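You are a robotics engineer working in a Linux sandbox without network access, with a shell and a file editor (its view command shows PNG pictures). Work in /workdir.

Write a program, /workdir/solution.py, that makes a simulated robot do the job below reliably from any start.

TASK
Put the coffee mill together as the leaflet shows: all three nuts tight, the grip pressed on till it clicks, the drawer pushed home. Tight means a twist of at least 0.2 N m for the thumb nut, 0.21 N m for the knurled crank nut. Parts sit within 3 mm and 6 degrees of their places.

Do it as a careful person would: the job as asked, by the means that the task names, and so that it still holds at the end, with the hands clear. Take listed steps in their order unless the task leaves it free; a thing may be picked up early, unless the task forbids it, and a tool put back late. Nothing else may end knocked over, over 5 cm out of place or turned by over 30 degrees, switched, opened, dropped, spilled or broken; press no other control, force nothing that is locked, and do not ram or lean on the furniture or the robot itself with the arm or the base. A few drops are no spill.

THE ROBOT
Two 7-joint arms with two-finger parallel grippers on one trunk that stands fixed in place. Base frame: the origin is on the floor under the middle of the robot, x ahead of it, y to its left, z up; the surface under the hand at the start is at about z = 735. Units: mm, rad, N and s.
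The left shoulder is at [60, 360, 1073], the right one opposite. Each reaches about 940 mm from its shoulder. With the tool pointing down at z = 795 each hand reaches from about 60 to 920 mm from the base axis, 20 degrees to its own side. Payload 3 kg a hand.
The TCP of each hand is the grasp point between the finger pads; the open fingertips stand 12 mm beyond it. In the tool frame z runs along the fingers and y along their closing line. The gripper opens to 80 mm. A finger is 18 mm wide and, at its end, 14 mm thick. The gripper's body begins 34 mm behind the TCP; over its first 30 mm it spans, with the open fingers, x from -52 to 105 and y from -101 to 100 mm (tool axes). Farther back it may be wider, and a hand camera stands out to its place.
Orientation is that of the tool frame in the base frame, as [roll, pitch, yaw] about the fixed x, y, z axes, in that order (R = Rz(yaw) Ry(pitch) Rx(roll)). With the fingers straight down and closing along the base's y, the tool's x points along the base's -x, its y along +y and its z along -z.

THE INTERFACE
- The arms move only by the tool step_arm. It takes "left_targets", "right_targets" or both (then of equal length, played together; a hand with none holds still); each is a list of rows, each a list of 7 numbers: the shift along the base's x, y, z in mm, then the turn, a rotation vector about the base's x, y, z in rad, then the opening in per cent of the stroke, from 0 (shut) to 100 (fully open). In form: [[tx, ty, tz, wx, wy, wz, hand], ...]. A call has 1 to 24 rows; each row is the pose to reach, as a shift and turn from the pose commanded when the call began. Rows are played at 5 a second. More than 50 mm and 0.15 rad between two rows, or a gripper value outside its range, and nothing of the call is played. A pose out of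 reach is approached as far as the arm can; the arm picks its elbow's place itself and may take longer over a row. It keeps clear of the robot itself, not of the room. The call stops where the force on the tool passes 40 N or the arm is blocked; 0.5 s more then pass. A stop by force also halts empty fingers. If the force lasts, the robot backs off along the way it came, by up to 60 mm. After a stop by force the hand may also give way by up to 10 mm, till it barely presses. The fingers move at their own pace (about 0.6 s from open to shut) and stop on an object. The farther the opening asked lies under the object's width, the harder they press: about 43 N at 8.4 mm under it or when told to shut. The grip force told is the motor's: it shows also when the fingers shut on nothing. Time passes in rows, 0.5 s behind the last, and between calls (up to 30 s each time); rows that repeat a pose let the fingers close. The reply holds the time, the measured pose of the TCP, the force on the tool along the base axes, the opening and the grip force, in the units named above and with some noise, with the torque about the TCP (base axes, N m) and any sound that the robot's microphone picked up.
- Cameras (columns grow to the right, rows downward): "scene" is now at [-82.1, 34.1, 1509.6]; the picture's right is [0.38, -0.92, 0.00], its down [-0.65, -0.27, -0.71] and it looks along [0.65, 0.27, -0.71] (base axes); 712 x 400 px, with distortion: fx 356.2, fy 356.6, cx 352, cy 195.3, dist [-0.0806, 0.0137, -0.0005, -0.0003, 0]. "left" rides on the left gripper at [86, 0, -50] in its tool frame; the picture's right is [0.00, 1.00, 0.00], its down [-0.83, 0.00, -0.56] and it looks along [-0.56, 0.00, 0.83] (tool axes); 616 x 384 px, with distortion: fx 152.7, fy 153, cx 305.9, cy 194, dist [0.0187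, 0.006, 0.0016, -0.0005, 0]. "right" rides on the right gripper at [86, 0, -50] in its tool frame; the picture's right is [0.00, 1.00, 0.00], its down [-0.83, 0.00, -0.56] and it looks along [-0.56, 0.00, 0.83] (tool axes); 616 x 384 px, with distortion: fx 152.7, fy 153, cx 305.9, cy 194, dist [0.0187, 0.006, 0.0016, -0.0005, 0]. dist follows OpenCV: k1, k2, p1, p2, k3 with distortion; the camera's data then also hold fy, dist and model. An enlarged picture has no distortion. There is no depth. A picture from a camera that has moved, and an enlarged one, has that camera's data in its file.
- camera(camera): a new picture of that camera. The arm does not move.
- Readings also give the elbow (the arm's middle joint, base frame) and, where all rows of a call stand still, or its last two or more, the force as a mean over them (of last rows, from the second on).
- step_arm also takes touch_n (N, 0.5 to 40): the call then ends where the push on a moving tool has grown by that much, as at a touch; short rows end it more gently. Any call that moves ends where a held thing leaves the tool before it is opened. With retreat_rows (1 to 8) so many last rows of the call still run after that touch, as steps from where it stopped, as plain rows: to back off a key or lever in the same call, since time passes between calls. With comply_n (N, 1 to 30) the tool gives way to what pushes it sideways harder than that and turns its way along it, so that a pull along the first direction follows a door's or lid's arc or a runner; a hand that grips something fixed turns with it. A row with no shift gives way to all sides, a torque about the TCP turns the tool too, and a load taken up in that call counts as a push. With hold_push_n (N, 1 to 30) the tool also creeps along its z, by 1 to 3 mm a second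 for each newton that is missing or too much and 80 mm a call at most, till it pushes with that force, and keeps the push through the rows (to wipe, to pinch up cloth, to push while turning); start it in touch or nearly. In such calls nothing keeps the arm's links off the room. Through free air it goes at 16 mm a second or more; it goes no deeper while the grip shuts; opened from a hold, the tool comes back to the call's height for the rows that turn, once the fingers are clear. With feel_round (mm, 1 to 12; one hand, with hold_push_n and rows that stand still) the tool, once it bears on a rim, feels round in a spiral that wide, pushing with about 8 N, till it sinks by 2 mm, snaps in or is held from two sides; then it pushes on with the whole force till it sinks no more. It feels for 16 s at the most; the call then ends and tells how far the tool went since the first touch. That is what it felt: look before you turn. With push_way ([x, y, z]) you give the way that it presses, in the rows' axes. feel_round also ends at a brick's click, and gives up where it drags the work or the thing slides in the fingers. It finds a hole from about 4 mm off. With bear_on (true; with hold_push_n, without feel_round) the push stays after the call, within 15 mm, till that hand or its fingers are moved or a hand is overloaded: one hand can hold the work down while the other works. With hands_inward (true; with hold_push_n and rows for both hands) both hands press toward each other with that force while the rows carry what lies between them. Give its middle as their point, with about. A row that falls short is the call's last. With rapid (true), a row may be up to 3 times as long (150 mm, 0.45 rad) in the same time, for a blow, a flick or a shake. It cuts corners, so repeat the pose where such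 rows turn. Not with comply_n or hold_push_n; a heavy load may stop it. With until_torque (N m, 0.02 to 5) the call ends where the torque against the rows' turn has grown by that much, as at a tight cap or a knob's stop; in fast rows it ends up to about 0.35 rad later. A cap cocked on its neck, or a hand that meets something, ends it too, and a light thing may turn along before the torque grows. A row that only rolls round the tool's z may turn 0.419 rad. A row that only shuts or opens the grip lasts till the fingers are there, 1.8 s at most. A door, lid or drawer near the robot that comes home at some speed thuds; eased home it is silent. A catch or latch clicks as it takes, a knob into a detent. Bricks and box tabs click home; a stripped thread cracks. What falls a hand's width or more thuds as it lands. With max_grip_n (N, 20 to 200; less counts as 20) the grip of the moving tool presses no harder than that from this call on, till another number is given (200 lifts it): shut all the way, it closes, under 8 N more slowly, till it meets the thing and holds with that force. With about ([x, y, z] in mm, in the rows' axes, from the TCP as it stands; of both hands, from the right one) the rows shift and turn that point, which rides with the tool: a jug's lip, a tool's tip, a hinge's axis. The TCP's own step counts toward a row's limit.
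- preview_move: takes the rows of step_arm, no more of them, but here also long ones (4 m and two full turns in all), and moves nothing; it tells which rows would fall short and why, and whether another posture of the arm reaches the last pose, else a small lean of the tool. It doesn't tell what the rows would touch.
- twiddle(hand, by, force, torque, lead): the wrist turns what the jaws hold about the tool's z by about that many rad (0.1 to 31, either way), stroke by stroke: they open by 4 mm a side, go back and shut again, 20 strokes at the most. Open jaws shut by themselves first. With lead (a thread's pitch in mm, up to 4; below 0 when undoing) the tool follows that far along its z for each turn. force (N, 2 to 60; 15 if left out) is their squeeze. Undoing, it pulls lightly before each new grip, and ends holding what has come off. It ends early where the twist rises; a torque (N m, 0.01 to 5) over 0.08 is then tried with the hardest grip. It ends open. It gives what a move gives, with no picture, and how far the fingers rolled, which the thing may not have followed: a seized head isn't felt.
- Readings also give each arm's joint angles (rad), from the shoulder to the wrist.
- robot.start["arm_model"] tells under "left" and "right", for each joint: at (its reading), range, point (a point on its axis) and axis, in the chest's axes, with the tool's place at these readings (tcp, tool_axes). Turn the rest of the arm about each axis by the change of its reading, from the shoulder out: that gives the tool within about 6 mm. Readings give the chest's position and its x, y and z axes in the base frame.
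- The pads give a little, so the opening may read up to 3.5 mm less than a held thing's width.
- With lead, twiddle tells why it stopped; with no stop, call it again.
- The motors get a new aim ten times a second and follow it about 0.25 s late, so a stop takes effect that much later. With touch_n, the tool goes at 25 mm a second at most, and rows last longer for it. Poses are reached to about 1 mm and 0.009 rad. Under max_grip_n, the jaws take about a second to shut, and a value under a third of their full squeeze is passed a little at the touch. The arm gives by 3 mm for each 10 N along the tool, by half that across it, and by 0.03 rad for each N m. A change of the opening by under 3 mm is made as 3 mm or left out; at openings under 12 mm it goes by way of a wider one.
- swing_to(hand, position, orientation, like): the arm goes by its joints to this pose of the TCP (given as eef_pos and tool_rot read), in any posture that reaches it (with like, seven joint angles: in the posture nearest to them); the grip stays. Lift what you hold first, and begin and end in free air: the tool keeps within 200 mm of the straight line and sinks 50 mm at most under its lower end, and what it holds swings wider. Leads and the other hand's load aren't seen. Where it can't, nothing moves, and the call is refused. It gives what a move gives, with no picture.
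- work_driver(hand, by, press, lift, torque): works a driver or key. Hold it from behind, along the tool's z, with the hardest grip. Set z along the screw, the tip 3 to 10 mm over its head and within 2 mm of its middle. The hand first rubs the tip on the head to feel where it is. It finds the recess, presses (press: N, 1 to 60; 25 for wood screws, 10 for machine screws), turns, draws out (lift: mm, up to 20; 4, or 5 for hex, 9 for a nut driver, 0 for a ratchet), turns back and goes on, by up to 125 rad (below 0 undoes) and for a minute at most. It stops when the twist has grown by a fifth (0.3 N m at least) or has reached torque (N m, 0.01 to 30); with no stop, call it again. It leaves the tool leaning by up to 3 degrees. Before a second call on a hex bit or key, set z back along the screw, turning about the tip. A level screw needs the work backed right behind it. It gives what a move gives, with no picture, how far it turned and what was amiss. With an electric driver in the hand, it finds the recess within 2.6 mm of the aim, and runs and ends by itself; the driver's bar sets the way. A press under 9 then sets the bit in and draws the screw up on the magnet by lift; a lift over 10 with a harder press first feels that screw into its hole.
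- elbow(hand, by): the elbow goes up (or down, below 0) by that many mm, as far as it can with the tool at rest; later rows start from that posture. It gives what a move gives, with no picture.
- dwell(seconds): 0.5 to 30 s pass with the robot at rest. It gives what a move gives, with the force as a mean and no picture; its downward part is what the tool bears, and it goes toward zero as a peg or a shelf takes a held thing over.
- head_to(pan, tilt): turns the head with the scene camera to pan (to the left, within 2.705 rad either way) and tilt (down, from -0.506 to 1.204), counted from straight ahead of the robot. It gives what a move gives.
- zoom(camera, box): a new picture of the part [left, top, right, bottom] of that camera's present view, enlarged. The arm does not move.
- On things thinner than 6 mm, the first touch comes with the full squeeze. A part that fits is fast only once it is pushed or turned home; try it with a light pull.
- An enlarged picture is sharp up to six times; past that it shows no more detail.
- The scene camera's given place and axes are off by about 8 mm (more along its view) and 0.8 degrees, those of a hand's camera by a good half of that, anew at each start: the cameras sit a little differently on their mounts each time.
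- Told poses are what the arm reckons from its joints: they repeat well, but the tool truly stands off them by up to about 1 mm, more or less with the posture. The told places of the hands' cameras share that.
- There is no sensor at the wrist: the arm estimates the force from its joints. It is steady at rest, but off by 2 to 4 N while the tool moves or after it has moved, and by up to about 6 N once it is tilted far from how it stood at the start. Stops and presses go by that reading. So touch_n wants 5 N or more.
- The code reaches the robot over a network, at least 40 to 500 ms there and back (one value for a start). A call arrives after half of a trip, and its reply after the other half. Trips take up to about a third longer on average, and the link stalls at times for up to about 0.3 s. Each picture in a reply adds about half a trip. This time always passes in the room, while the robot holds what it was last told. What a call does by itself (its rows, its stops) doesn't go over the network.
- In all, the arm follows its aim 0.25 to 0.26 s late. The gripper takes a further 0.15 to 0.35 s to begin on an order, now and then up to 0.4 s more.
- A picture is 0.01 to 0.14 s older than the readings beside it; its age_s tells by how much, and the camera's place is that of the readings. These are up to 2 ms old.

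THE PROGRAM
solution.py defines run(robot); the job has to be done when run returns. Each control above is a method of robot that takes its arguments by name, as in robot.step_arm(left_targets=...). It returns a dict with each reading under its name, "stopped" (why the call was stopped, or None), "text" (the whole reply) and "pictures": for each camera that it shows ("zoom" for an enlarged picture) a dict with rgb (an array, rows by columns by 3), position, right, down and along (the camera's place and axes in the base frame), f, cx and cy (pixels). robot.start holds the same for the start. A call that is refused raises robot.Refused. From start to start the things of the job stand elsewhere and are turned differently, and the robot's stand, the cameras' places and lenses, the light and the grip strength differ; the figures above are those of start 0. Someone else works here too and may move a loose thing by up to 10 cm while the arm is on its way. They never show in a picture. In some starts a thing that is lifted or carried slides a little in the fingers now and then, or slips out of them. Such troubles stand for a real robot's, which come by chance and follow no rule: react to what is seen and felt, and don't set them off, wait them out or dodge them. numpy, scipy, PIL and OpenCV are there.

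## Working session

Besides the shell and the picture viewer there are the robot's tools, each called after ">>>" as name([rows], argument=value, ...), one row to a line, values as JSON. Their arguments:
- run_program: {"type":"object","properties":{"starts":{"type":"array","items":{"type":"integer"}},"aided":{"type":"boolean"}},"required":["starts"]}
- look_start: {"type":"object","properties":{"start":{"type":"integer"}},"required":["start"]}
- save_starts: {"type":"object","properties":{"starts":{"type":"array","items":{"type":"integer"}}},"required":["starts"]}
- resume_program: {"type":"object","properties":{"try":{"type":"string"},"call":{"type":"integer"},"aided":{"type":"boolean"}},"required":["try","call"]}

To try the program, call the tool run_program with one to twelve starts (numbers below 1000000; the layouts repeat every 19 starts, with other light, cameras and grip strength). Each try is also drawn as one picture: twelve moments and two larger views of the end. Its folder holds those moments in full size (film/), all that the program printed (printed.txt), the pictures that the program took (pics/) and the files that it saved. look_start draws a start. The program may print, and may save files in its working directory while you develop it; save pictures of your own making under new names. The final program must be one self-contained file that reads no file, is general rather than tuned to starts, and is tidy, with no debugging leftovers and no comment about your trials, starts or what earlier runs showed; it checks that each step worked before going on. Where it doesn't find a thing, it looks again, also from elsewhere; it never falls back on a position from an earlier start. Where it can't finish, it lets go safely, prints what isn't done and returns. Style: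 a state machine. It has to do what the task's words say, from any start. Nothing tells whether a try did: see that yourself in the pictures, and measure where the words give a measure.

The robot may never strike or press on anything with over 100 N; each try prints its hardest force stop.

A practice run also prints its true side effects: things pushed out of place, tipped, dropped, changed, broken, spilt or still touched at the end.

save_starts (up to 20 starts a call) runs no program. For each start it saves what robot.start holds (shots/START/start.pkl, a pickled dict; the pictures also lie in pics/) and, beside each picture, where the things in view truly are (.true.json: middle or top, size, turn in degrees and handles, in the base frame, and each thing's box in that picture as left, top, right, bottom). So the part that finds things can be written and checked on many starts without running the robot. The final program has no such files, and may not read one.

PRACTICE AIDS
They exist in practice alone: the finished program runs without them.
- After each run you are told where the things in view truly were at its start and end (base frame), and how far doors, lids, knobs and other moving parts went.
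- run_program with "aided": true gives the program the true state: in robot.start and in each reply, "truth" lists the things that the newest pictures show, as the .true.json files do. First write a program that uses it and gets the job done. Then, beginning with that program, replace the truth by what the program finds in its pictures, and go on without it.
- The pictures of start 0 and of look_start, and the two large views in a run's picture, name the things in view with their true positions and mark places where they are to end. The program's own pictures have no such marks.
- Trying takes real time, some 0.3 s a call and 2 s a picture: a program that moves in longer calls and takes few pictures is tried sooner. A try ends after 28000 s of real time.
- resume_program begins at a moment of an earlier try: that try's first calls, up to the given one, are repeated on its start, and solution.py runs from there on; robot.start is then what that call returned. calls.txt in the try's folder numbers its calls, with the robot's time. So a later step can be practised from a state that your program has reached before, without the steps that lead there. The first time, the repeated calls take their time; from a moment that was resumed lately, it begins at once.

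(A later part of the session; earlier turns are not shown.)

>>> run_program(starts=[60,61,62,63,64,65,66,67,68,69,70,71])

```text
start 60: the program ran to its end; ended at 1656 s after 766 calls; force stops 0; side effects: none; picture: runs/063_start60/film.png
truly, at the start (base frame, mm): coffee mill case middle [768.0, 334.0, 808.0], turned -124.0 degrees; ring burr middle [488.0, 385.0, 748.0], turned -129.0 degrees; burr spindle middle [577.0, 527.0, 804.0], turned -79.0 degrees; brass mill hopper middle [558.0, 753.0, 757.0], turned -146.0 degrees; bearing bridge middle [690.0, 681.0, 740.0], turned -56.0 degrees; mill crank middle [580.0, 101.0, 748.0], turned -61.0 degrees; wooden mill drawer middle [720.0, 148.0, 754.0], turned 125.0 degrees; thumb nut middle [546.0, 261.0, 742.0], turned 162.0 degrees; thumb nut middle [751.0, -8.0, 742.0], turned -94.0 degrees; knurled crank nut middle [493.0, 245.0, 745.0], turned 175.0 degrees; crank grip middle [463.0, 44.0, 752.0], turned -156.0 degrees; spindle block middle [577.0, 527.0, 742.0], turned -79.0 degrees
truly, at the end (base frame, mm): coffee mill case middle [767.0, 333.0, 808.0], turned -125.0 degrees; ring burr middle [767.0, 332.0, 814.0], turned -125.0 degrees; burr spindle middle [767.0, 332.0, 852.0], turned -138.0 degrees; brass mill hopper middle [767.0, 333.0, 837.0], turned -136.0 degrees; bearing bridge middle [768.0, 333.0, 866.0], turned -125.0 degrees; mill crank middle [744.0, 299.0, 904.0], turned -125.0 degrees; wooden mill drawer middle [749.0, 345.0, 766.0], turned -125.0 degrees; thumb nut middle [801.0, 382.0, 878.0], turned 93.0 degrees; thumb nut middle [733.0, 283.0, 878.0], turned -98.0 degrees; knurled crank nut middle [766.0, 332.0, 913.0], turned -36.0 degrees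; crank grip middle [720.0, 264.0, 916.0], turned -119.0 degrees
truly, parts that move: table up button slides from 0 (shut) to 2 (open) mm: -0 at the start, -0 to -0 on the way, -0 at the end; table down button slides from 0 (shut) to 2 (open) mm: -0 at the start, -0 to -0 on the way, -0 at the end; sit-stand table top slides from 0 (shut) to 400 (open) mm: -0 at the start, -0 to -0 on the way, -0 at the end
The mill is put together.

start 61: the program ran to its end; ended at 1441 s after 794 calls; force stops 0; side effects: none; picture: runs/063_start61/film.png
truly, at the start (base frame, mm): coffee mill case middle [671.0, 388.0, 808.0], turned 26.0 degrees; ring burr middle [537.0, 253.0, 748.0], turned 6.0 degrees; burr spindle middle [631.0, 594.0, 804.0], turned -106.0 degrees; brass mill hopper middle [493.0, 560.0, 757.0], turned -102.0 degrees; bearing bridge middle [558.0, 744.0, 740.0], turned 34.0 degrees; mill crank middle [709.0, 45.0, 748.0], turned 163.0 degrees; wooden mill drawer middle [789.0, 208.0, 754.0], turned -87.0 degrees; thumb nut middle [495.0, 426.0, 742.0], turned 124.0 degrees; thumb nut middle [495.0, -91.0, 742.0], turned -87.0 degrees; knurled crank nut middle [550.0, 149.0, 745.0], turned -94.0 degrees; crank grip middle [451.0, 302.0, 752.0], turned -98.0 degrees; spindle block middle [631.0, 594.0, 742.0], turned -106.0 degrees; table up button middle [395.0, -60.0, 692.0], slid to -0.0 (shut 0.0, open 2.0); table down button middle [395.0, -103.0, 692.0], slid to -0.0 (shut 0.0, open 2.0)
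truly, at the end (base frame, mm): coffee mill case middle [669.0, 387.0, 808.0], turned 26.0 degrees; ring burr middle [669.0, 388.0, 814.0], turned -154.0 degrees; burr spindle middle [670.0, 387.0, 852.0], turned -167.0 degrees; brass mill hopper middle [669.0, 388.0, 837.0], turned -165.0 degrees; bearing bridge middle [669.0, 387.0, 866.0], turned 27.0 degrees; mill crank middle [706.0, 405.0, 904.0], turned 27.0 degrees; wooden mill drawer middle [679.0, 367.0, 766.0], turned 26.0 degrees; thumb nut middle [615.0, 361.0, 878.0], turned 119.0 degrees; thumb nut middle [723.0, 414.0, 878.0], turned -50.0 degrees; knurled crank nut middle [671.0, 388.0, 913.0], turned 65.0 degrees; crank grip middle [744.0, 424.0, 916.0], turned -76.0 degrees
truly, parts that move: table up button slides from 0 (shut) to 2 (open) mm: -0 at the start, -0 to -0 on the way, -0 at the end; table down button slides from 0 (shut) to 2 (open) mm: -0 at the start, -0 to -0 on the way, -0 at the end; sit-stand table top slides from 0 (shut) to 400 (open) mm: -0 at the start, -0 to -0 on the way, -0 at the end
The mill is put together.

start 62: the program ran to its end; ended at 1523 s after 786 calls; force stops 0; side effects: none; picture: runs/063_start62/film.png
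truly, at the start (base frame, mm): coffee mill case middle [685.0, 387.0, 808.0], turned -92.0 degrees; ring burr middle [726.0, 540.0, 748.0], turned -13.0 degrees; burr spindle middle [595.0, 522.0, 804.0], turned -93.0 degrees; brass mill hopper middle [469.0, 489.0, 757.0], turned -124.0 degrees; bearing bridge middle [602.0, 698.0, 740.0], turned 23.0 degrees; mill crank middle [643.0, 154.0, 748.0], turned -58.0 degrees; wooden mill drawer middle [487.0, 358.0, 754.0], turned 79.0 degrees; thumb nut middle [505.0, -12.0, 742.0], turned -130.0 degrees; thumb nut middle [544.0, 247.0, 742.0], turned -57.0 degrees; knurled crank nut middle [725.0, -81.0, 745.0], turned -129.0 degrees; crank grip middle [608.0, 12.0, 752.0], turned -84.0 degrees; table up button middle [395.0, -60.0, 692.0], slid to -0.0 (shut 0.0, open 2.0); table down button middle [395.0, -103.0, 692.0], slid to -0.0 (shut 0.0, open 2.0); spindle block middle [595.0, 522.0, 742.0], turned -93.0 degrees
truly, at the end (base frame, mm): coffee mill case middle [684.0, 387.0, 808.0], turned -93.0 degrees; ring burr middle [684.0, 386.0, 814.0], turned -93.0 degrees; burr spindle middle [684.0, 387.0, 852.0], turned -103.0 degrees; brass mill hopper middle [683.0, 386.0, 837.0], turned 157.0 degrees; bearing bridge middle [684.0, 387.0, 866.0], turned -94.0 degrees; mill crank middle [682.0, 347.0, 904.0], turned -92.0 degrees; wooden mill drawer middle [662.0, 388.0, 766.0], turned -93.0 degrees; thumb nut middle [687.0, 446.0, 878.0], turned -61.0 degrees; thumb nut middle [680.0, 327.0, 878.0], turned -27.0 degrees; knurled crank nut middle [684.0, 386.0, 913.0], turned 99.0 degrees; crank grip middle [680.0, 304.0, 917.0], turned -56.0 degrees
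truly, parts that move: table up button slides from 0 (shut) to 2 (open) mm: -0 at the start, -0 to -0 on the way, -0 at the end; table down button slides from 0 (shut) to 2 (open) mm: -0 at the start, -0 to -0 on the way, -0 at the end; sit-stand table top slides from 0 (shut) to 400 (open) mm: -0 at the start, -0 to -0 on the way, -0 at the end
fetch: the thumb is not where it was
The mill is put together.

start 63: the program ran to its end; ended at 989 s after 419 calls; force stops 0; side effects: none; picture: runs/063_start63/film.png
truly, at the start (base frame, mm): coffee mill case middle [614.0, 419.0, 808.0], turned -174.0 degrees; ring burr middle [608.0, 585.0, 748.0], turned -79.0 degrees; burr spindle middle [522.0, 588.0, 804.0], turned -93.0 degrees; brass mill hopper middle [410.0, 524.0, 757.0], turned -64.0 degrees; bearing bridge middle [629.0, 722.0, 740.0], turned 103.0 degrees; mill crank middle [446.0, 226.0, 748.0], turned -79.0 degrees; wooden mill drawer middle [667.0, 229.0, 754.0], turned -139.0 degrees; thumb nut middle [549.0, 273.0, 742.0], turned -19.0 degrees; thumb nut middle [464.0, 101.0, 742.0], turned 62.0 degrees; knurled crank nut middle [428.0, 423.0, 745.0], turned -33.0 degrees; crank grip middle [633.0, 51.0, 752.0], turned 125.0 degrees; spindle block middle [522.0, 588.0, 742.0], turned -93.0 degrees; table up button middle [345.0, -10.0, 692.0], slid to -0.0 (shut 0.0, open 2.0); table down button middle [345.0, -53.0, 692.0], slid to -0.0 (shut 0.0, open 2.0); sit-stand table top middle [696.0, 395.0, 688.0], slid to -0.0 (shut 0.0, open 400.0)
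truly, at the end (base frame, mm): coffee mill case middle [615.0, 418.0, 808.0], turned -174.0 degrees; ring burr middle [616.0, 419.0, 814.0], turned 6.0 degrees; burr spindle middle [615.0, 419.0, 852.0], turned -84.0 degrees; brass mill hopper middle [615.0, 418.0, 837.0], turned -58.0 degrees; bearing bridge middle [615.0, 419.0, 866.0], turned -174.0 degrees; mill crank middle [446.0, 226.0, 748.0], turned -79.0 degrees; wooden mill drawer middle [667.0, 229.0, 754.0], turned -139.0 degrees; thumb nut middle [675.0, 424.0, 878.0], turned -115.0 degrees; thumb nut middle [357.0, 119.0, 742.0], turned -179.0 degrees; knurled crank nut middle [428.0, 423.0, 745.0], turned -33.0 degrees; crank grip middle [633.0, 51.0, 752.0], turned 125.0 degrees
truly, parts that move: table up button slides from 0 (shut) to 2 (open) mm: -0 at the start, -0 to -0 on the way, -0 at the end; table down button slides from 0 (shut) to 2 (open) mm: -0 at the start, -0 to -0 on the way, -0 at the end; sit-stand table top slides from 0 (shut) to 400 (open) mm: -0 at the start, -0 to -0 on the way, -0 at the end
fit: the left arm did not arrive (stopped in row 4 (left hand): the held thing left the tool; the commanded pose is now the measured one)
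search: the thumb is not to be found
Not done: thumb2, crank, knurled, grip, drawer

start 64: the program ran to its end; ended at 94 s after 84 calls; force stops 0; side effects: none; picture: runs/063_start64/film.png
truly, at the start (base frame, mm): coffee mill case middle [626.0, 369.0, 808.0], turned 5.0 degrees; ring burr middle [582.0, 848.0, 748.0], turned -116.0 degrees; burr spindle middle [675.0, 582.0, 804.0], turned -123.0 degrees; brass mill hopper middle [539.0, 672.0, 757.0], turned 14.0 degrees; bearing bridge middle [430.0, 696.0, 740.0], turned 113.0 degrees; mill crank middle [443.0, 137.0, 748.0], turned 84.0 degrees; wooden mill drawer middle [794.0, 136.0, 754.0], turned -54.0 degrees; thumb nut middle [786.0, 331.0, 742.0], turned 143.0 degrees; thumb nut middle [510.0, 230.0, 742.0], turned -20.0 degrees; knurled crank nut middle [536.0, 104.0, 745.0], turned -125.0 degrees; crank grip middle [553.0, 45.0, 752.0], turned -4.0 degrees; table up button middle [345.0, -10.0, 692.0], slid to -0.0 (shut 0.0, open 2.0); table down button middle [345.0, -53.0, 692.0], slid to -0.0 (shut 0.0, open 2.0); spindle block middle [675.0, 582.0, 742.0], turned -123.0 degrees
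truly, at the end (base frame, mm): coffee mill case middle [626.0, 369.0, 808.0], turned 5.0 degrees; ring burr middle [582.0, 848.0, 748.0], turned -116.0 degrees; burr spindle middle [675.0, 582.0, 804.0], turned -123.0 degrees; brass mill hopper middle [539.0, 672.0, 757.0], turned 14.0 degrees; bearing bridge middle [430.0, 696.0, 740.0], turned 113.0 degrees; mill crank middle [443.0, 137.0, 748.0], turned 84.0 degrees; wooden mill drawer middle [794.0, 136.0, 754.0], turned -54.0 degrees; thumb nut middle [786.0, 331.0, 742.0], turned 143.0 degrees; thumb nut middle [510.0, 230.0, 742.0], turned -20.0 degrees; knurled crank nut middle [536.0, 104.0, 745.0], turned -125.0 degrees; crank grip middle [553.0, 45.0, 752.0], turned -4.0 degrees; spindle block middle [675.0, 582.0, 742.0], turned -123.0 degrees
truly, parts that move: table up button slides from 0 (shut) to 2 (open) mm: -0 at the start, -0 to -0 on the way, -0 at the end; table down button slides from 0 (shut) to 2 (open) mm: -0 at the start, -0 to -0 on the way, -0 at the end
survey: the right arm did not arrive (it fell short)
survey: the right arm did not arrive (it fell short)
survey: the right arm did not arrive (it fell short)
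survey: the right arm did not arrive (it fell short)
survey: the right arm did not arrive (it fell short)
survey: the right arm did not arrive (it fell short)
survey: the right arm did not arrive (it fell short)
survey: the right arm did not arrive (it fell short)
survey: the right arm did not arrive (it fell short)
survey: the right arm did not arrive (it fell short)
survey: the right arm did not arrive (it fell short)
survey: the right arm did not arrive (it fell short)
survey: the right arm did not arrive (it fell short)
survey: the right arm did not arrive (it fell short)
survey: the right arm did not arrive (it fell short)
survey: the right arm did not arrive (it fell short)
survey: the right arm did not arrive (it fell short)
survey: the right arm did not arrive (it fell short)
survey: the right arm did not arrive (it fell short)
survey: the right arm did not arrive (it fell short)
survey: the right arm did not arrive (it fell short)
survey: the right arm did not arrive (it fell short)
survey: the right arm did not arrive (it fell short)
survey: the right arm did not arrive (it fell short)
Not done: ring, spindle, hopper, bridge, thumb1, thumb2, crank, knurled, grip, drawer

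start 65: the program ran to its end; ended at 2142 s after 1289 calls; force stops 0; side effects: none; picture: runs/063_start65/film.png
truly, at the start (base frame, mm): coffee mill case middle [483.0, 439.0, 808.0], turned 2.0 degrees; ring burr middle [442.0, 641.0, 748.0], turned 166.0 degrees; burr spindle middle [554.0, 575.0, 804.0], turned -64.0 degrees; brass mill hopper middle [699.0, 640.0, 757.0], turned -15.0 degrees; bearing bridge middle [461.0, 805.0, 740.0], turned -30.0 degrees; mill crank middle [456.0, 57.0, 748.0], turned 82.0 degrees; wooden mill drawer middle [709.0, 310.0, 754.0], turned 43.0 degrees; thumb nut middle [705.0, 477.0, 742.0], turned -146.0 degrees; thumb nut middle [520.0, 88.0, 742.0], turned -140.0 degrees; knurled crank nut middle [419.0, 186.0, 745.0], turned -142.0 degrees; crank grip middle [530.0, -54.0, 752.0], turned 2.0 degrees; spindle block middle [554.0, 575.0, 742.0], turned -64.0 degrees; table up button middle [345.0, -10.0, 692.0], slid to -0.0 (shut 0.0, open 2.0); table down button middle [345.0, -53.0, 692.0], slid to -0.0 (shut 0.0, open 2.0)
truly, at the end (base frame, mm): coffee mill case middle [483.0, 440.0, 808.0], turned 2.0 degrees; ring burr middle [484.0, 440.0, 814.0], turned -178.0 degrees; burr spindle middle [484.0, 440.0, 852.0], turned -102.0 degrees; brass mill hopper middle [484.0, 440.0, 837.0], turned -75.0 degrees; bearing bridge middle [483.0, 440.0, 866.0], turned 2.0 degrees; mill crank middle [524.0, 442.0, 904.0], turned 2.0 degrees; wooden mill drawer middle [484.0, 418.0, 766.0], turned 2.0 degrees; thumb nut middle [423.0, 438.0, 878.0], turned -152.0 degrees; thumb nut middle [543.0, 443.0, 878.0], turned -147.0 degrees; knurled crank nut middle [485.0, 440.0, 913.0], turned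 -111.0 degrees; crank grip middle [567.0, 443.0, 916.0], turned 62.0 degrees
truly, parts that move: table up button slides from 0 (shut) to 2 (open) mm: -0 at the start, -0 to -0 on the way, -0 at the end; table down button slides from 0 (shut) to 2 (open) mm: -0 at the start, -0 to -0 on the way, -0 at the end; sit-stand table top slides from 0 (shut) to 400 (open) mm: -0 at the start, -0 to -0 on the way, -0 at the end
fetch: the crank is not where it was
fasten: the knurled nut does not come tight
The mill is put together.

start 66: the program ran to its end; ended at 2080 s after 1125 calls; force stops 0; side effects: none; picture: runs/063_start66/film.png
truly, at the start (base frame, mm): coffee mill case middle [587.0, 388.0, 808.0], turned 32.0 degrees; ring burr middle [575.0, 611.0, 748.0], turned -98.0 degrees; burr spindle middle [662.0, 551.0, 804.0], turned -98.0 degrees; brass mill hopper middle [761.0, 693.0, 757.0], turned 100.0 degrees; bearing bridge middle [506.0, 715.0, 740.0], turned 84.0 degrees; mill crank middle [497.0, 123.0, 748.0], turned -111.0 degrees; wooden mill drawer middle [689.0, 198.0, 754.0], turned -74.0 degrees; thumb nut middle [720.0, 84.0, 742.0], turned -4.0 degrees; thumb nut middle [850.0, 170.0, 742.0], turned -147.0 degrees; knurled crank nut middle [699.0, 1.0, 745.0], turned 120.0 degrees; crank grip middle [665.0, -105.0, 752.0], turned -107.0 degrees; spindle block middle [662.0, 551.0, 742.0], turned -98.0 degrees
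truly, at the end (base frame, mm): coffee mill case middle [587.0, 387.0, 808.0], turned 31.0 degrees; ring burr middle [587.0, 386.0, 814.0], turned -149.0 degrees; burr spindle middle [587.0, 387.0, 852.0], turned -164.0 degrees; brass mill hopper middle [586.0, 386.0, 837.0], turned -149.0 degrees; bearing bridge middle [587.0, 386.0, 866.0], turned -149.0 degrees; mill crank middle [622.0, 407.0, 904.0], turned 30.0 degrees; wooden mill drawer middle [597.0, 367.0, 766.0], turned 31.0 degrees; thumb nut middle [535.0, 356.0, 878.0], turned 20.0 degrees; thumb nut middle [638.0, 417.0, 878.0], turned 53.0 degrees; knurled crank nut middle [588.0, 388.0, 913.0], turned 136.0 degrees; crank grip middle [659.0, 429.0, 916.0], turned -56.0 degrees
truly, parts that move: sit-stand table top slides from 0 (shut) to 400 (open) mm: -0 at the start, -0 to -0 on the way, -0 at the end; table up button slides from 0 (shut) to 2 (open) mm: -0 at the start, -0 to -0 on the way, -0 at the end; table down button slides from 0 (shut) to 2 (open) mm: -0 at the start, -0 to -0 on the way, -0 at the end
fasten: the knurled nut does not come tight
fetch: the grip is not where it was
The mill is put together.

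start 67: the program ran to its end; ended at 1686 s after 907 calls; force stops 0; side effects: none; picture: runs/063_start67/film.png
truly, at the start (base frame, mm): coffee mill case middle [698.0, 341.0, 808.0], turned -167.0 degrees; ring burr middle [555.0, 325.0, 748.0], turned 19.0 degrees; burr spindle middle [761.0, 544.0, 804.0], turned -115.0 degrees; brass mill hopper middle [691.0, 667.0, 757.0], turned 69.0 degrees; bearing bridge middle [544.0, 493.0, 740.0], turned 61.0 degrees; mill crank middle [576.0, -12.0, 748.0], turned -86.0 degrees; wooden mill drawer middle [734.0, 178.0, 754.0], turned 66.0 degrees; thumb nut middle [598.0, 153.0, 742.0], turned 16.0 degrees; thumb nut middle [802.0, 38.0, 742.0], turned -73.0 degrees; knurled crank nut middle [544.0, 75.0, 745.0], turned 7.0 degrees; crank grip middle [610.0, 222.0, 752.0], turned -43.0 degrees; table up button middle [445.0, -60.0, 692.0], slid to -0.0 (shut 0.0, open 2.0); table down button middle [445.0, -103.0, 692.0], slid to -0.0 (shut 0.0, open 2.0)
truly, at the end (base frame, mm): coffee mill case middle [699.0, 340.0, 808.0], turned -166.0 degrees; ring burr middle [699.0, 341.0, 814.0], turned 14.0 degrees; burr spindle middle [698.0, 341.0, 852.0], turned -179.0 degrees; brass mill hopper middle [699.0, 341.0, 837.0], turned 170.0 degrees; bearing bridge middle [699.0, 341.0, 866.0], turned -166.0 degrees; mill crank middle [659.0, 331.0, 904.0], turned -165.0 degrees; wooden mill drawer middle [694.0, 362.0, 766.0], turned -166.0 degrees; thumb nut middle [757.0, 355.0, 878.0], turned 97.0 degrees; thumb nut middle [640.0, 326.0, 878.0], turned -46.0 degrees; knurled crank nut middle [697.0, 341.0, 913.0], turned -172.0 degrees; crank grip middle [618.0, 320.0, 916.0],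 turned 179.0 degrees
truly, parts that move: table up button slides from 0 (shut) to 2 (open) mm: -0 at the start, -0 to -0 on the way, -0 at the end; table down button slides from 0 (shut) to 2 (open) mm: -0 at the start, -0 to -0 on the way, -0 at the end; sit-stand table top slides from 0 (shut) to 400 (open) mm: -0 at the start, -0 to -0 on the way, -0 at the end
check: the thumb is not in its seat
fetch: the thumb is not where it was
The mill is put together.

start 68: the program ran to its end; ended at 2162 s after 1049 calls; force stops 0; side effects: none; picture: runs/063_start68/film.png
truly, at the start (base frame, mm): coffee mill case middle [524.0, 401.0, 808.0], turned 176.0 degrees; ring burr middle [561.0, 647.0, 748.0], turned -58.0 degrees; burr spindle middle [581.0, 528.0, 804.0], turned -93.0 degrees; brass mill hopper middle [730.0, 454.0, 757.0], turned -11.0 degrees; bearing bridge middle [460.0, 674.0, 740.0], turned -83.0 degrees; mill crank middle [629.0, 287.0, 748.0], turned 3.0 degrees; wooden mill drawer middle [726.0, -96.0, 754.0], turned 35.0 degrees; thumb nut middle [638.0, 184.0, 742.0], turned -81.0 degrees; thumb nut middle [456.0, 142.0, 742.0], turned 102.0 degrees; knurled crank nut middle [693.0, 148.0, 745.0], turned -164.0 degrees; crank grip middle [696.0, 340.0, 752.0], turned 69.0 degrees; table up button middle [395.0, -60.0, 692.0], slid to -0.0 (shut 0.0, open 2.0); table down button middle [395.0, -103.0, 692.0], slid to -0.0 (shut 0.0, open 2.0); spindle block middle [581.0, 528.0, 742.0], turned -93.0 degrees
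truly, at the end (base frame, mm): coffee mill case middle [523.0, 400.0, 808.0], turned 176.0 degrees; ring burr middle [523.0, 401.0, 814.0], turned -3.0 degrees; burr spindle middle [523.0, 401.0, 852.0], turned -107.0 degrees; brass mill hopper middle [523.0, 400.0, 837.0], turned -45.0 degrees; bearing bridge middle [523.0, 401.0, 866.0], turned -4.0 degrees; mill crank middle [483.0, 404.0, 904.0], turned 176.0 degrees; wooden mill drawer middle [524.0, 422.0, 766.0], turned 176.0 degrees; thumb nut middle [583.0, 396.0, 878.0], turned -79.0 degrees; thumb nut middle [464.0, 404.0, 878.0], turned 134.0 degrees; knurled crank nut middle [522.0, 401.0, 913.0], turned 2.0 degrees; crank grip middle [440.0, 407.0, 916.0], turned 98.0 degrees
truly, parts that move: table up button slides from 0 (shut) to 2 (open) mm: -0 at the start, -0 to -0 on the way, -0 at the end; table down button slides from 0 (shut) to 2 (open) mm: -0 at the start, -0 to -0 on the way, -0 at the end; sit-stand table top slides from 0 (shut) to 400 (open) mm: -0 at the start, -0 to -0 on the way, -0 at the end
fetch: the ring is not where it was
fetch: the left arm did not arrive (stopped in row 3 (left hand): the held thing left the tool; the commanded pose is now the measured one)
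fit: the left arm did not arrive (stopped in row 14 (left hand): the held thing left the tool; the commanded pose is now the measured one)
relay: the right arm did not arrive (stopped in row 5 (right hand): the held thing left the tool; the commanded pose is now the measured one)
fit: the drawer does not go into the case
fit: the left arm did not arrive (stopped in row 9 (left hand): the held thing left the tool; the commanded pose is now the measured one)
fit: the drawer does not go into the case
The mill is put together.

start 69: the program ran to its end; ended at 1418 s after 704 calls; force stops 0; side effects: none; picture: runs/063_start69/film.png
truly, at the start (base frame, mm): coffee mill case middle [642.0, 372.0, 808.0], turned -39.0 degrees; ring burr middle [466.0, 427.0, 748.0], turned 26.0 degrees; burr spindle middle [565.0, 532.0, 804.0], turned -90.0 degrees; brass mill hopper middle [683.0, 698.0, 757.0], turned 73.0 degrees; bearing bridge middle [493.0, 704.0, 740.0], turned 134.0 degrees; mill crank middle [503.0, 116.0, 748.0], turned 149.0 degrees; wooden mill drawer middle [721.0, 132.0, 754.0], turned 106.0 degrees; thumb nut middle [500.0, 9.0, 742.0], turned 15.0 degrees; thumb nut middle [483.0, -81.0, 742.0], turned 148.0 degrees; knurled crank nut middle [565.0, 207.0, 745.0], turned -123.0 degrees; crank grip middle [593.0, 86.0, 752.0], turned -61.0 degrees; spindle block middle [565.0, 532.0, 742.0], turned -90.0 degrees; table up button middle [395.0, -60.0, 692.0], slid to -0.0 (shut 0.0, open 2.0); table down button middle [395.0, -103.0, 692.0], slid to -0.0 (shut 0.0, open 2.0)
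truly, at the end (base frame, mm): coffee mill case middle [642.0, 372.0, 808.0], turned -39.0 degrees; ring burr middle [643.0, 373.0, 814.0], turned -39.0 degrees; burr spindle middle [642.0, 372.0, 852.0], turned -128.0 degrees; brass mill hopper middle [643.0, 373.0, 837.0], turned 1.0 degrees; bearing bridge middle [642.0, 373.0, 866.0], turned 140.0 degrees; mill crank middle [673.0, 347.0, 904.0], turned -39.0 degrees; wooden mill drawer middle [629.0, 355.0, 766.0], turned -39.0 degrees; thumb nut middle [596.0, 410.0, 878.0], turned 85.0 degrees; thumb nut middle [689.0, 334.0, 878.0], turned 157.0 degrees; knurled crank nut middle [642.0, 372.0, 913.0], turned -86.0 degrees; crank grip middle [706.0, 321.0, 917.0], turned -42.0 degrees
truly, parts that move: table up button slides from 0 (shut) to 2 (open) mm: -0 at the start, -0 to -0 on the way, -0 at the end; table down button slides from 0 (shut) to 2 (open) mm: -0 at the start, -0 to -0 on the way, -0 at the end; sit-stand table top slides from 0 (shut) to 400 (open) mm: -0 at the start, -0 to -0 on the way, -0 at the end
The mill is put together.

start 70: the program ran to its end; ended at 1687 s after 875 calls; force stops 0; side effects: none; picture: runs/063_start70/film.png
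truly, at the start (base frame, mm): coffee mill case middle [618.0, 496.0, 808.0], turned -87.0 degrees; ring burr middle [494.0, 522.0, 748.0], turned -89.0 degrees; burr spindle middle [595.0, 732.0, 804.0], turned -88.0 degrees; brass mill hopper middle [479.0, 829.0, 757.0], turned 2.0 degrees; bearing bridge middle [482.0, 693.0, 740.0], turned 91.0 degrees; mill crank middle [643.0, 343.0, 748.0], turned 60.0 degrees; wooden mill drawer middle [591.0, 118.0, 754.0], turned -166.0 degrees; thumb nut middle [580.0, 635.0, 742.0], turned 73.0 degrees; thumb nut middle [396.0, 50.0, 742.0], turned 7.0 degrees; knurled crank nut middle [472.0, 282.0, 745.0], turned -27.0 degrees; crank grip middle [426.0, 455.0, 752.0], turned 43.0 degrees; table down button middle [345.0, 47.0, 692.0], slid to -0.0 (shut 0.0, open 2.0); table up button middle [345.0, 90.0, 692.0], slid to -0.0 (shut 0.0, open 2.0)
truly, at the end (base frame, mm): coffee mill case middle [609.0, 481.0, 808.0], turned -88.0 degrees; ring burr middle [609.0, 481.0, 814.0], turned -88.0 degrees; burr spindle middle [608.0, 481.0, 852.0], turned -100.0 degrees; brass mill hopper middle [607.0, 481.0, 837.0], turned -88.0 degrees; bearing bridge middle [608.0, 482.0, 866.0], turned 92.0 degrees; mill crank middle [610.0, 441.0, 904.0], turned -87.0 degrees; wooden mill drawer middle [587.0, 479.0, 766.0], turned -88.0 degrees; thumb nut middle [607.0, 541.0, 878.0], turned 103.0 degrees; thumb nut middle [610.0, 421.0, 878.0], turned 46.0 degrees; knurled crank nut middle [608.0, 480.0, 913.0], turned 123.0 degrees; crank grip middle [612.0, 398.0, 917.0], turned 43.0 degrees
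truly, parts that move: table down button slides from 0 (shut) to 2 (open) mm: -0 at the start, -0 to -0 on the way, -0 at the end; table up button slides from 0 (shut) to 2 (open) mm: -0 at the start, -0 to -0 on the way, -0 at the end; sit-stand table top slides from 0 (shut) to 400 (open) mm: -0 at the start, -0 to -0 on the way, -0 at the end
fetch: the grip is not where it was
fasten: the left arm did not arrive (it fell short)
fasten: the left arm did not arrive (it fell short)
fasten: the left arm did not arrive (it fell short)
fasten: the left arm did not arrive (it fell short)
fasten: the left arm did not arrive (it fell short)
The mill is put together.

start 71: the program ran to its end; ended at 2139 s after 1067 calls; force stops 0; side effects: none; picture: runs/063_start71/film.png
truly, at the start (base frame, mm): coffee mill case middle [615.0, 409.0, 808.0], turned -2.0 degrees; ring burr middle [499.0, 634.0, 748.0], turned -20.0 degrees; burr spindle middle [637.0, 546.0, 804.0], turned -86.0 degrees; brass mill hopper middle [633.0, 706.0, 757.0], turned -125.0 degrees; bearing bridge middle [458.0, 813.0, 740.0], turned 143.0 degrees; mill crank middle [533.0, 267.0, 748.0], turned -136.0 degrees; wooden mill drawer middle [523.0, -43.0, 754.0], turned -77.0 degrees; thumb nut middle [732.0, 339.0, 742.0], turned -42.0 degrees; thumb nut middle [711.0, 257.0, 742.0], turned -38.0 degrees; knurled crank nut middle [466.0, 98.0, 745.0], turned 119.0 degrees; crank grip middle [640.0, 240.0, 752.0], turned 3.0 degrees; table up button middle [345.0, -10.0, 692.0], slid to -0.0 (shut 0.0, open 2.0); table down button middle [345.0, -53.0, 692.0], slid to -0.0 (shut 0.0, open 2.0)
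truly, at the end (base frame, mm): coffee mill case middle [615.0, 407.0, 808.0], turned -2.0 degrees; ring burr middle [615.0, 408.0, 814.0], turned -2.0 degrees; burr spindle middle [616.0, 408.0, 852.0], turned -93.0 degrees; brass mill hopper middle [616.0, 408.0, 837.0], turned -130.0 degrees; bearing bridge middle [616.0, 407.0, 866.0], turned 177.0 degrees; mill crank middle [657.0, 407.0, 904.0], turned -2.0 degrees; wooden mill drawer middle [615.0, 385.0, 766.0], turned -2.0 degrees; thumb nut middle [555.0, 410.0, 878.0], turned 123.0 degrees; thumb nut middle [675.0, 405.0, 878.0], turned -67.0 degrees; knurled crank nut middle [618.0, 407.0, 913.0], turned 146.0 degrees; crank grip middle [700.0, 405.0, 915.0], turned 90.0 degrees
truly, parts that move: table up button slides from 0 (shut) to 2 (open) mm: -0 at the start, -0 to -0 on the way, -0 at the end; table down button slides from 0 (shut) to 2 (open) mm: -0 at the start, -0 to -0 on the way, -0 at the end; sit-stand table top slides from 0 (shut) to 400 (open) mm: -0 at the start, -0 to -0 on the way, -0 at the end
The mill is put together.
```

```bash
cd /workdir; head -30 runs/063_start64/calls.txt | cut -c1-220; cat src/d_arm.py src/e_plan.py
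```

```text
1 2.6 s step_arm
2 3.8 s step_arm
3 5.4 s step_arm
4 5.7 s zoom
5 6.1 s zoom
6 6.8 s zoom
7 7.2 s zoom
8 7.9 s zoom
9 8.3 s zoom
10 8.7 s zoom
11 9.2 s zoom
12 9.6 s zoom
13 10.8 s step_arm
14 13.8 s step_arm
15 16.5 s step_arm
16 17.8 s step_arm
17 19.3 s step_arm
18 19.6 s zoom
19 20.1 s zoom
20 20.5 s zoom
21 20.9 s zoom
22 21.4 s zoom
23 23.5 s step_arm
24 26.5 s step_arm
25 29.7 s step_arm
26 31.0 s step_arm
27 32.5 s step_arm
28 32.8 s zoom
29 33.2 s zoom
30 33.7 s zoom


# ---------------------------------------------------------------- the arms

UPPER_ARM, FOREARM, WRIST_BACK, WRIST_ASIDE = 326.6, 392.8, 207.0, 88.0
TWIST_MIDDLE, TWIST_RANGE = -0.785, 2.86
REST_JOINTS = [-0.9, -0.6, 0.0, 2.5, 0.0, 1.3, -0.9]


def square_to(v, axis):
    return v - (v @ axis) * axis


class Arm:
    def __init__(self, job, side):
        self.job, self.side = job, side
        self.sign = 1 if side == "left" else -1
        start = job.robot.start
        self.lens = View(start["pictures"][side])
        self.shoulder = start["chest position"] + np.array(start["arm_model"][side]["point"][0]) @ start["chest axes"]
        self.mount = inv(self.T) @ self.lens.T
        self.rest = flat(270, self.sign * 650, 1150) @ DOWN
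        self.opening = self.width
        self.load, self.calibrated = None, False
        self.missed = []        # poses that it set out for and did not reach
        self.cramped = False    # whether a move has fallen short since it was last parked

    def read(self, name):
        return self.job.reading[f"{self.side}_{name}"]

    @property
    def T(self):
        return pose(self.read("eef_pos"), Rotation.from_euler("xyz", self.read("tool_rot")).as_matrix())

    @property
    def width(self):
        return self.read("grip_width")

    @property
    def force(self):
        return np.array(self.read("wrist_force"))

    def holds(self):
        return abs(self.width - self.load.width) < 2.5

    def posture(self, T):
        """Elbow, wrist, spare reach, forearm roll and wrist twist (from mid-range) with the elbow up."""
        z, knuckle = T[:3, 2], apply(T, (0, 0, -WRIST_BACK))
        level = unit((knuckle - self.shoulder) * (1, 1, 0))
        hinge = np.cross((0, 0, 1), level)
        out = ahead = unit(np.cross(z, hinge))
        for _ in range(5):
            wrist = knuckle - WRIST_ASIDE * out
            far = np.linalg.norm(wrist - self.shoulder)
            hinge = unit(np.cross((0, 0, 1), wrist - self.shoulder))
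            rise = np.arccos(np.clip((UPPER_ARM ** 2 + far ** 2 - FOREARM ** 2) / (2 * UPPER_ARM * far), -1, 1))
            elbow = self.shoulder + rot(-rise * hinge) @ (wrist - self.shoulder) * UPPER_ARM / far
            found = unit(square_to(rot(0.212 * hinge) @ (wrist - elbow), z))
            out = unit(out + found * np.sign(found @ ahead))
        roll = np.arccos(np.clip(np.cross(out, z) @ hinge, -1, 1))
        twist = wrap(self.sign * np.arctan2(-out @ T[:3, 1], -out @ T[:3, 0]) - TWIST_MIDDLE)
        return elbow, wrist, UPPER_ARM + FOREARM - far, roll, twist

    def bearing(self, T):
        return np.arctan2(T[1, 3] - self.shoulder[1], T[0, 3] - self.shoulder[0])

    def over(self, T, height):
        """A pose lifted to at least that height, and drawn in on the way if the arm would be too stretched."""
        rise = max(0, height - T[2, 3])
        inward = np.clip(18 - self.posture(raised(T, rise))[2], 0, rise / 3)
        return flat(*-inward * rot((0, 0, self.bearing(T)))[:2, 0], rise) @ T

    def between(self, A, B, pace=45.0, swing=0.14):
        """Poses from A to B that turn the way the wrist can go."""
        yaws = [yaw_of(T @ DOWN) for T in (A, B)]
        leans = [rotvec((flat(yaw=-yaw) @ T @ DOWN)[:3, :3]) for yaw, T in zip(yaws, (A, B))]
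        turn = wrap(yaws[1] - yaws[0])
        if abs(turn) > 0.2:
            wanted = self.sign * (self.posture(B)[4] - self.posture(A)[4]) + wrap(self.bearing(B) - self.bearing(A))
            turn += 2 * PI * round((wanted - turn) / (2 * PI))
        angle = abs(turn) + np.linalg.norm(leans[1] - leans[0])
        n = max(1, int(np.ceil(max(np.linalg.norm(B[:3, 3] - A[:3, 3]) / pace, angle / swing))))
        return [flat(*(A[:3, 3] + s * (B[:3, 3] - A[:3, 3])), yaws[0] + s * turn)
                @ pose(turn=rot(leans[0] + s * (leans[1] - leans[0]))) @ DOWN for s in np.arange(1, n + 1) / n]

    def rows(self, poses, origin):
        return [[float(v) for v in (*(T[:3, 3] - origin[:3, 3]), *rotvec(T[:3, :3] @ origin[:3, :3].T),
                                    np.clip(self.opening / 0.8, 0, 100))] for T in poses]

    def play(self, poses, **options):
        """Runs through the poses; returns why it stopped early, or None."""
        origin = self.T
        for k in range(0, len(poses), 20):
            part = poses[k:k + 20]
            stop = self.job.call("step_arm", **{f"{self.side}_targets": self.rows(part, origin)}, **options)["stopped"]
            if stop:
                return stop
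            origin = part[-1]
        return None

    def go(self, *goals, pace=45.0, swing=0.14, rest=0, **options):
        poses = [self.T]
        for goal in goals:
            poses += self.between(poses[-1], goal, pace, swing)
        return self.play(poses[1:] + poses[-1:] * rest, **options)

    def off(self, goal):
        """How far the tool is from a pose, with a degree counted as two mm."""
        error = inv(goal) @ self.T
        return max(np.linalg.norm(error[:3, 3]), 115 * np.linalg.norm(rotvec(error[:3, :3])))

    def move(self, *goals, within=3.0, **options):
        """A move through free air that has to arrive."""
        stop = self.go(*goals, **options)
        for _ in range(3):
            if stop or not within < self.off(goals[-1]) < 25:
                break
            stop = self.go(goals[-1], **options)
        if stop or self.off(goals[-1]) > within:
            if not self.load or self.holds():
                self.missed.append(goals[-1])
                self.cramped = not stop
            raise Trouble(f"the {self.side} arm did not arrive ({stop or 'it fell short'})")

    def jaws(self, opening, **options):
        self.opening = opening
        self.play([self.T], **options)

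    def unwind(self):
        """Rolls the open hand about its own axis to the middle part of the wrist's range."""
        twist = self.read("joint angles")[6] - TWIST_MIDDLE
        excess = twist - np.clip(twist, -1.5, 1.5)
        self.play([flat(*self.T[:3, 3], -self.sign * excess * s) @ pose(turn=self.T[:3, :3]) for s in np.linspace(0.1, 1, 10)])

    def raise_elbow(self):
        """Brings an elbow that has sunk sideways back to the top."""
        for _ in range(2):
            if 0.3 < abs(self.read("joint angles")[2]) < 1.2:
                self.job.call("elbow", hand=self.side, by=300)

    def swing(self, goal, like):
        """Takes the arm by its joints through free air to a pose, in the posture nearest to these joint angles."""
        stop = self.job.call("swing_to", hand=self.side, position=goal[:3, 3].tolist(), like=like,
                             orientation=Rotation.from_matrix(goal[:3, :3]).as_euler("xyz").tolist())["stopped"]
        note(f"swung {self.read('joint angles')}", self.T)
        if stop:
            raise Trouble(f"the {self.side} arm did not arrive ({stop})")

    def stretch_to(self, goal):
        """Swings to a pose with elbow and wrist in one upright plane, in which the wrist can pass through straight."""
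        like = [float(-self.sign * self.bearing(goal)), 0.6, 0.0, 1.5, 0.0, 0.2, 0.0]
        try:
            self.swing(goal, like)
        except Trouble:
            self.swing(self.rest, REST_JOINTS)
            self.swing(goal, like)

    def zoom(self, middle, size):
        """An enlarged picture round a pixel; `size` is its share of the whole view."""
        half = self.lens.size / 2 * np.clip(size, 1 / 6, 0.99)
        middle = np.clip(middle, half + 0.01, self.lens.size - half - 0.01)
        shot = self.job.call("zoom", camera=self.side, box=[float(v) for v in (*(middle - half), *(middle + half))])
        return View(shot["pictures"]["zoom"], self.T @ self.mount, [(Solid(*hand_shape(self.width).pieces[:9]), self.T)])

    def picture(self, point, radius):
        """An enlarged picture of what lies within a radius of a point."""
        q = apply(inv(self.T @ self.mount), point)
        ray = q[:2] / q[2]
        k1, k2 = self.lens.dist[:2]
        middle = ray * (1 + k1 * (ray @ ray) + k2 * (ray @ ray) ** 2) * self.lens.f + self.lens.centre
        return self.zoom(middle, self.lens.f[1] * radius * np.hypot(1, ray[1]) / q[2] / (self.lens.size[1] / 2))

    def overlook(self):
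        """Four enlarged pictures that together cover the table under the hand."""
        return [self.zoom(self.lens.centre + (right, down), 0.29) for down in (-87, 0) for right in (-82, 82)]

    def calibrate(self):
        """Finds where the camera truly sits, from the look of the open finger pads."""
        pads = pad_edges(self.width - 0.15)

        def outline(view, T):
            return pads[view.inside(view.project(apply(T, pads[:, :3])))]

        for radius, span in ((30, 18), (19, 6)):
            views = [self.picture(apply(self.T, (0, side * (self.width / 2 + 5), 0)), radius) for side in (-1, 1)]
            for view in views:
                view.T = self.mount
            steps = np.linspace(-span, span, 25)
            shifts = np.stack(np.meshgrid(steps, steps, steps), -1).reshape(-1, 3)
            scores = sum(agreement(view, outline(view, np.eye(4))[::3], shifts, 6) for view in views)
            T, share = snap(outline, pose(shifts[scores.argmax()]), views, [3] * 3 + [0.008] * 3, (10, 7, 5, 3, 2.5, 2.5))
            if share > 0.6:
                self.mount = inv(T) @ self.mount
        return share > 0.6


# ---------------------------------------------------------------- room for the hand

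def to_segment(P, a, b):
    along = np.clip((P - a) @ (b - a) / ((b - a) @ (b - a)), 0, 1)
    return np.linalg.norm(P - a - along[:, None] * (b - a), axis=1)


def over_table(T, opening):
    return T[2, 3] - TABLE + min((piece.ends * T[2, :3]).min(0).sum() for piece in hand_shape(opening).pieces)


def fingertips(T, way):
    """The point of the shut fingertips that leads when they move that way."""
    corners = apply(T, corners_of(Box(8.5, 12, (0, 11.5))))
    return corners[corners @ way > (corners @ way).max() - 1].mean(0)


def gaps(arm, T, opening, cloud, load=None):
    """The least distance from each piece of the hand, the arm and its load to the points and the table."""
    elbow, wrist = arm.posture(T)[:2]
    pieces = hand_shape(opening).pieces
    local = apply(inv(T), cloud)
    near = local[(abs(local - (25, 0, -75)) < (115, 135, 120)).all(1)]
    found = [piece.distance(near).min(initial=50) for piece in pieces]
    found.append(over_table(T, opening))
    high = cloud[cloud[:, 2] > min(wrist[2], T[2, 3] + 100) - 90]
    for a, b in ((apply(T, (0, 0, -170)), apply(T, (0, 0, -230))), (apply(T, (0, 0, -WRIST_BACK)), wrist), (wrist, elbow)):
        found.append(to_segment(high, a, b).min(initial=200) - 62)
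    if load is not None:
        found.append(Box(*SHAPES[load.kind].ends.T).distance(apply(inv(load.held), local)).min(initial=50))
    return np.array(found)


def strain(arm, T):
    """How awkward a pose is for the arm; infinite when it is out of reach."""
    _, _, spare, roll, twist = arm.posture(T)
    if spare < 6 or abs(twist) > TWIST_RANGE - 0.15 - 0.25 * roll or roll > 1.25 or spare > 490:
        return np.inf
    missed = sum(2 + 6 * (abs(T - other)[:3, :3].max() < 0.3) for other in arm.missed if np.linalg.norm((T - other)[:2, 3]) < 60)
    return (max(0, 50 - spare) / 22) ** 2 + (twist / 2.6) ** 4 + (roll / 0.9) ** 2 + missed


def trouble_at(arm, T, opening, cloud, least, rises=(0, 45, 100)):
    """The cost of coming down to a pose: strain and tight places."""
    cost = max(strain(arm, raised(T, rise)) for rise in (0, rises[-1]))
    if np.isfinite(cost):
        room = np.min([gaps(arm, raised(T, rise), opening, cloud) for rise in rises], 0)
        if np.delete(room, -4).min() < least or room[-4] < 0.5:
            return np.inf
        cost += (np.maximum(0, 1 - room / 14) ** 2).sum() * 3
    return cost


def route(arm, goal, cloud):
    """The ends of a straight way from over the tool to over a pose, at the lowest height that is clear."""
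    start = arm.T
    lowest = min(TABLE + 175, np.inf if np.linalg.norm((goal - start)[:2, 3]) > 100 else start[2, 3])
    for height in np.arange(max(goal[2, 3], lowest), TABLE + 440, 20):
        A, B = arm.over(start, height), arm.over(goal, height)
        room = [gaps(arm, T, max(arm.opening, arm.width), cloud, arm.load).min()
                for T in [A] + arm.between(A, B, 20, 0.15)]
        if min(room) >= min(22, max(6, min(room[0], room[-1]) - 1)):
            return A, B
    raise Trouble("no clear way for the arm")
```

View /workdir/runs/063_start64/film.png

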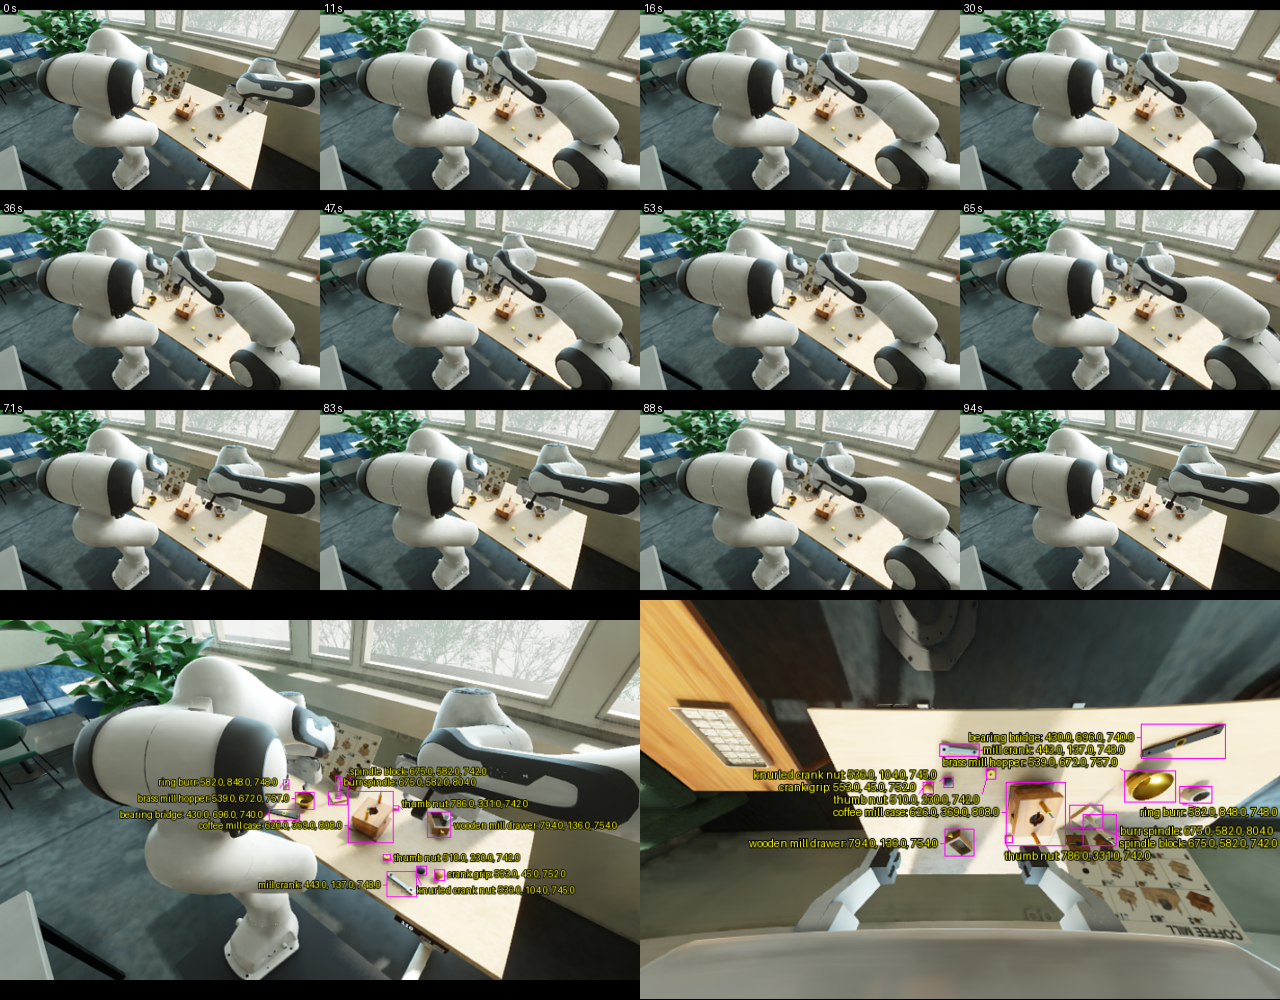

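>>> save_starts(starts=[64,63,70])

```text
shots/64: start.pkl, pics/000_scene.true.json, pics/000_right.true.json, pics/000_left.true.json
shots/63: start.pkl, pics/000_scene.true.json, pics/000_right.true.json, pics/000_left.true.json
shots/70: start.pkl, pics/000_scene.true.json, pics/000_right.true.json, pics/000_left.true.json
```

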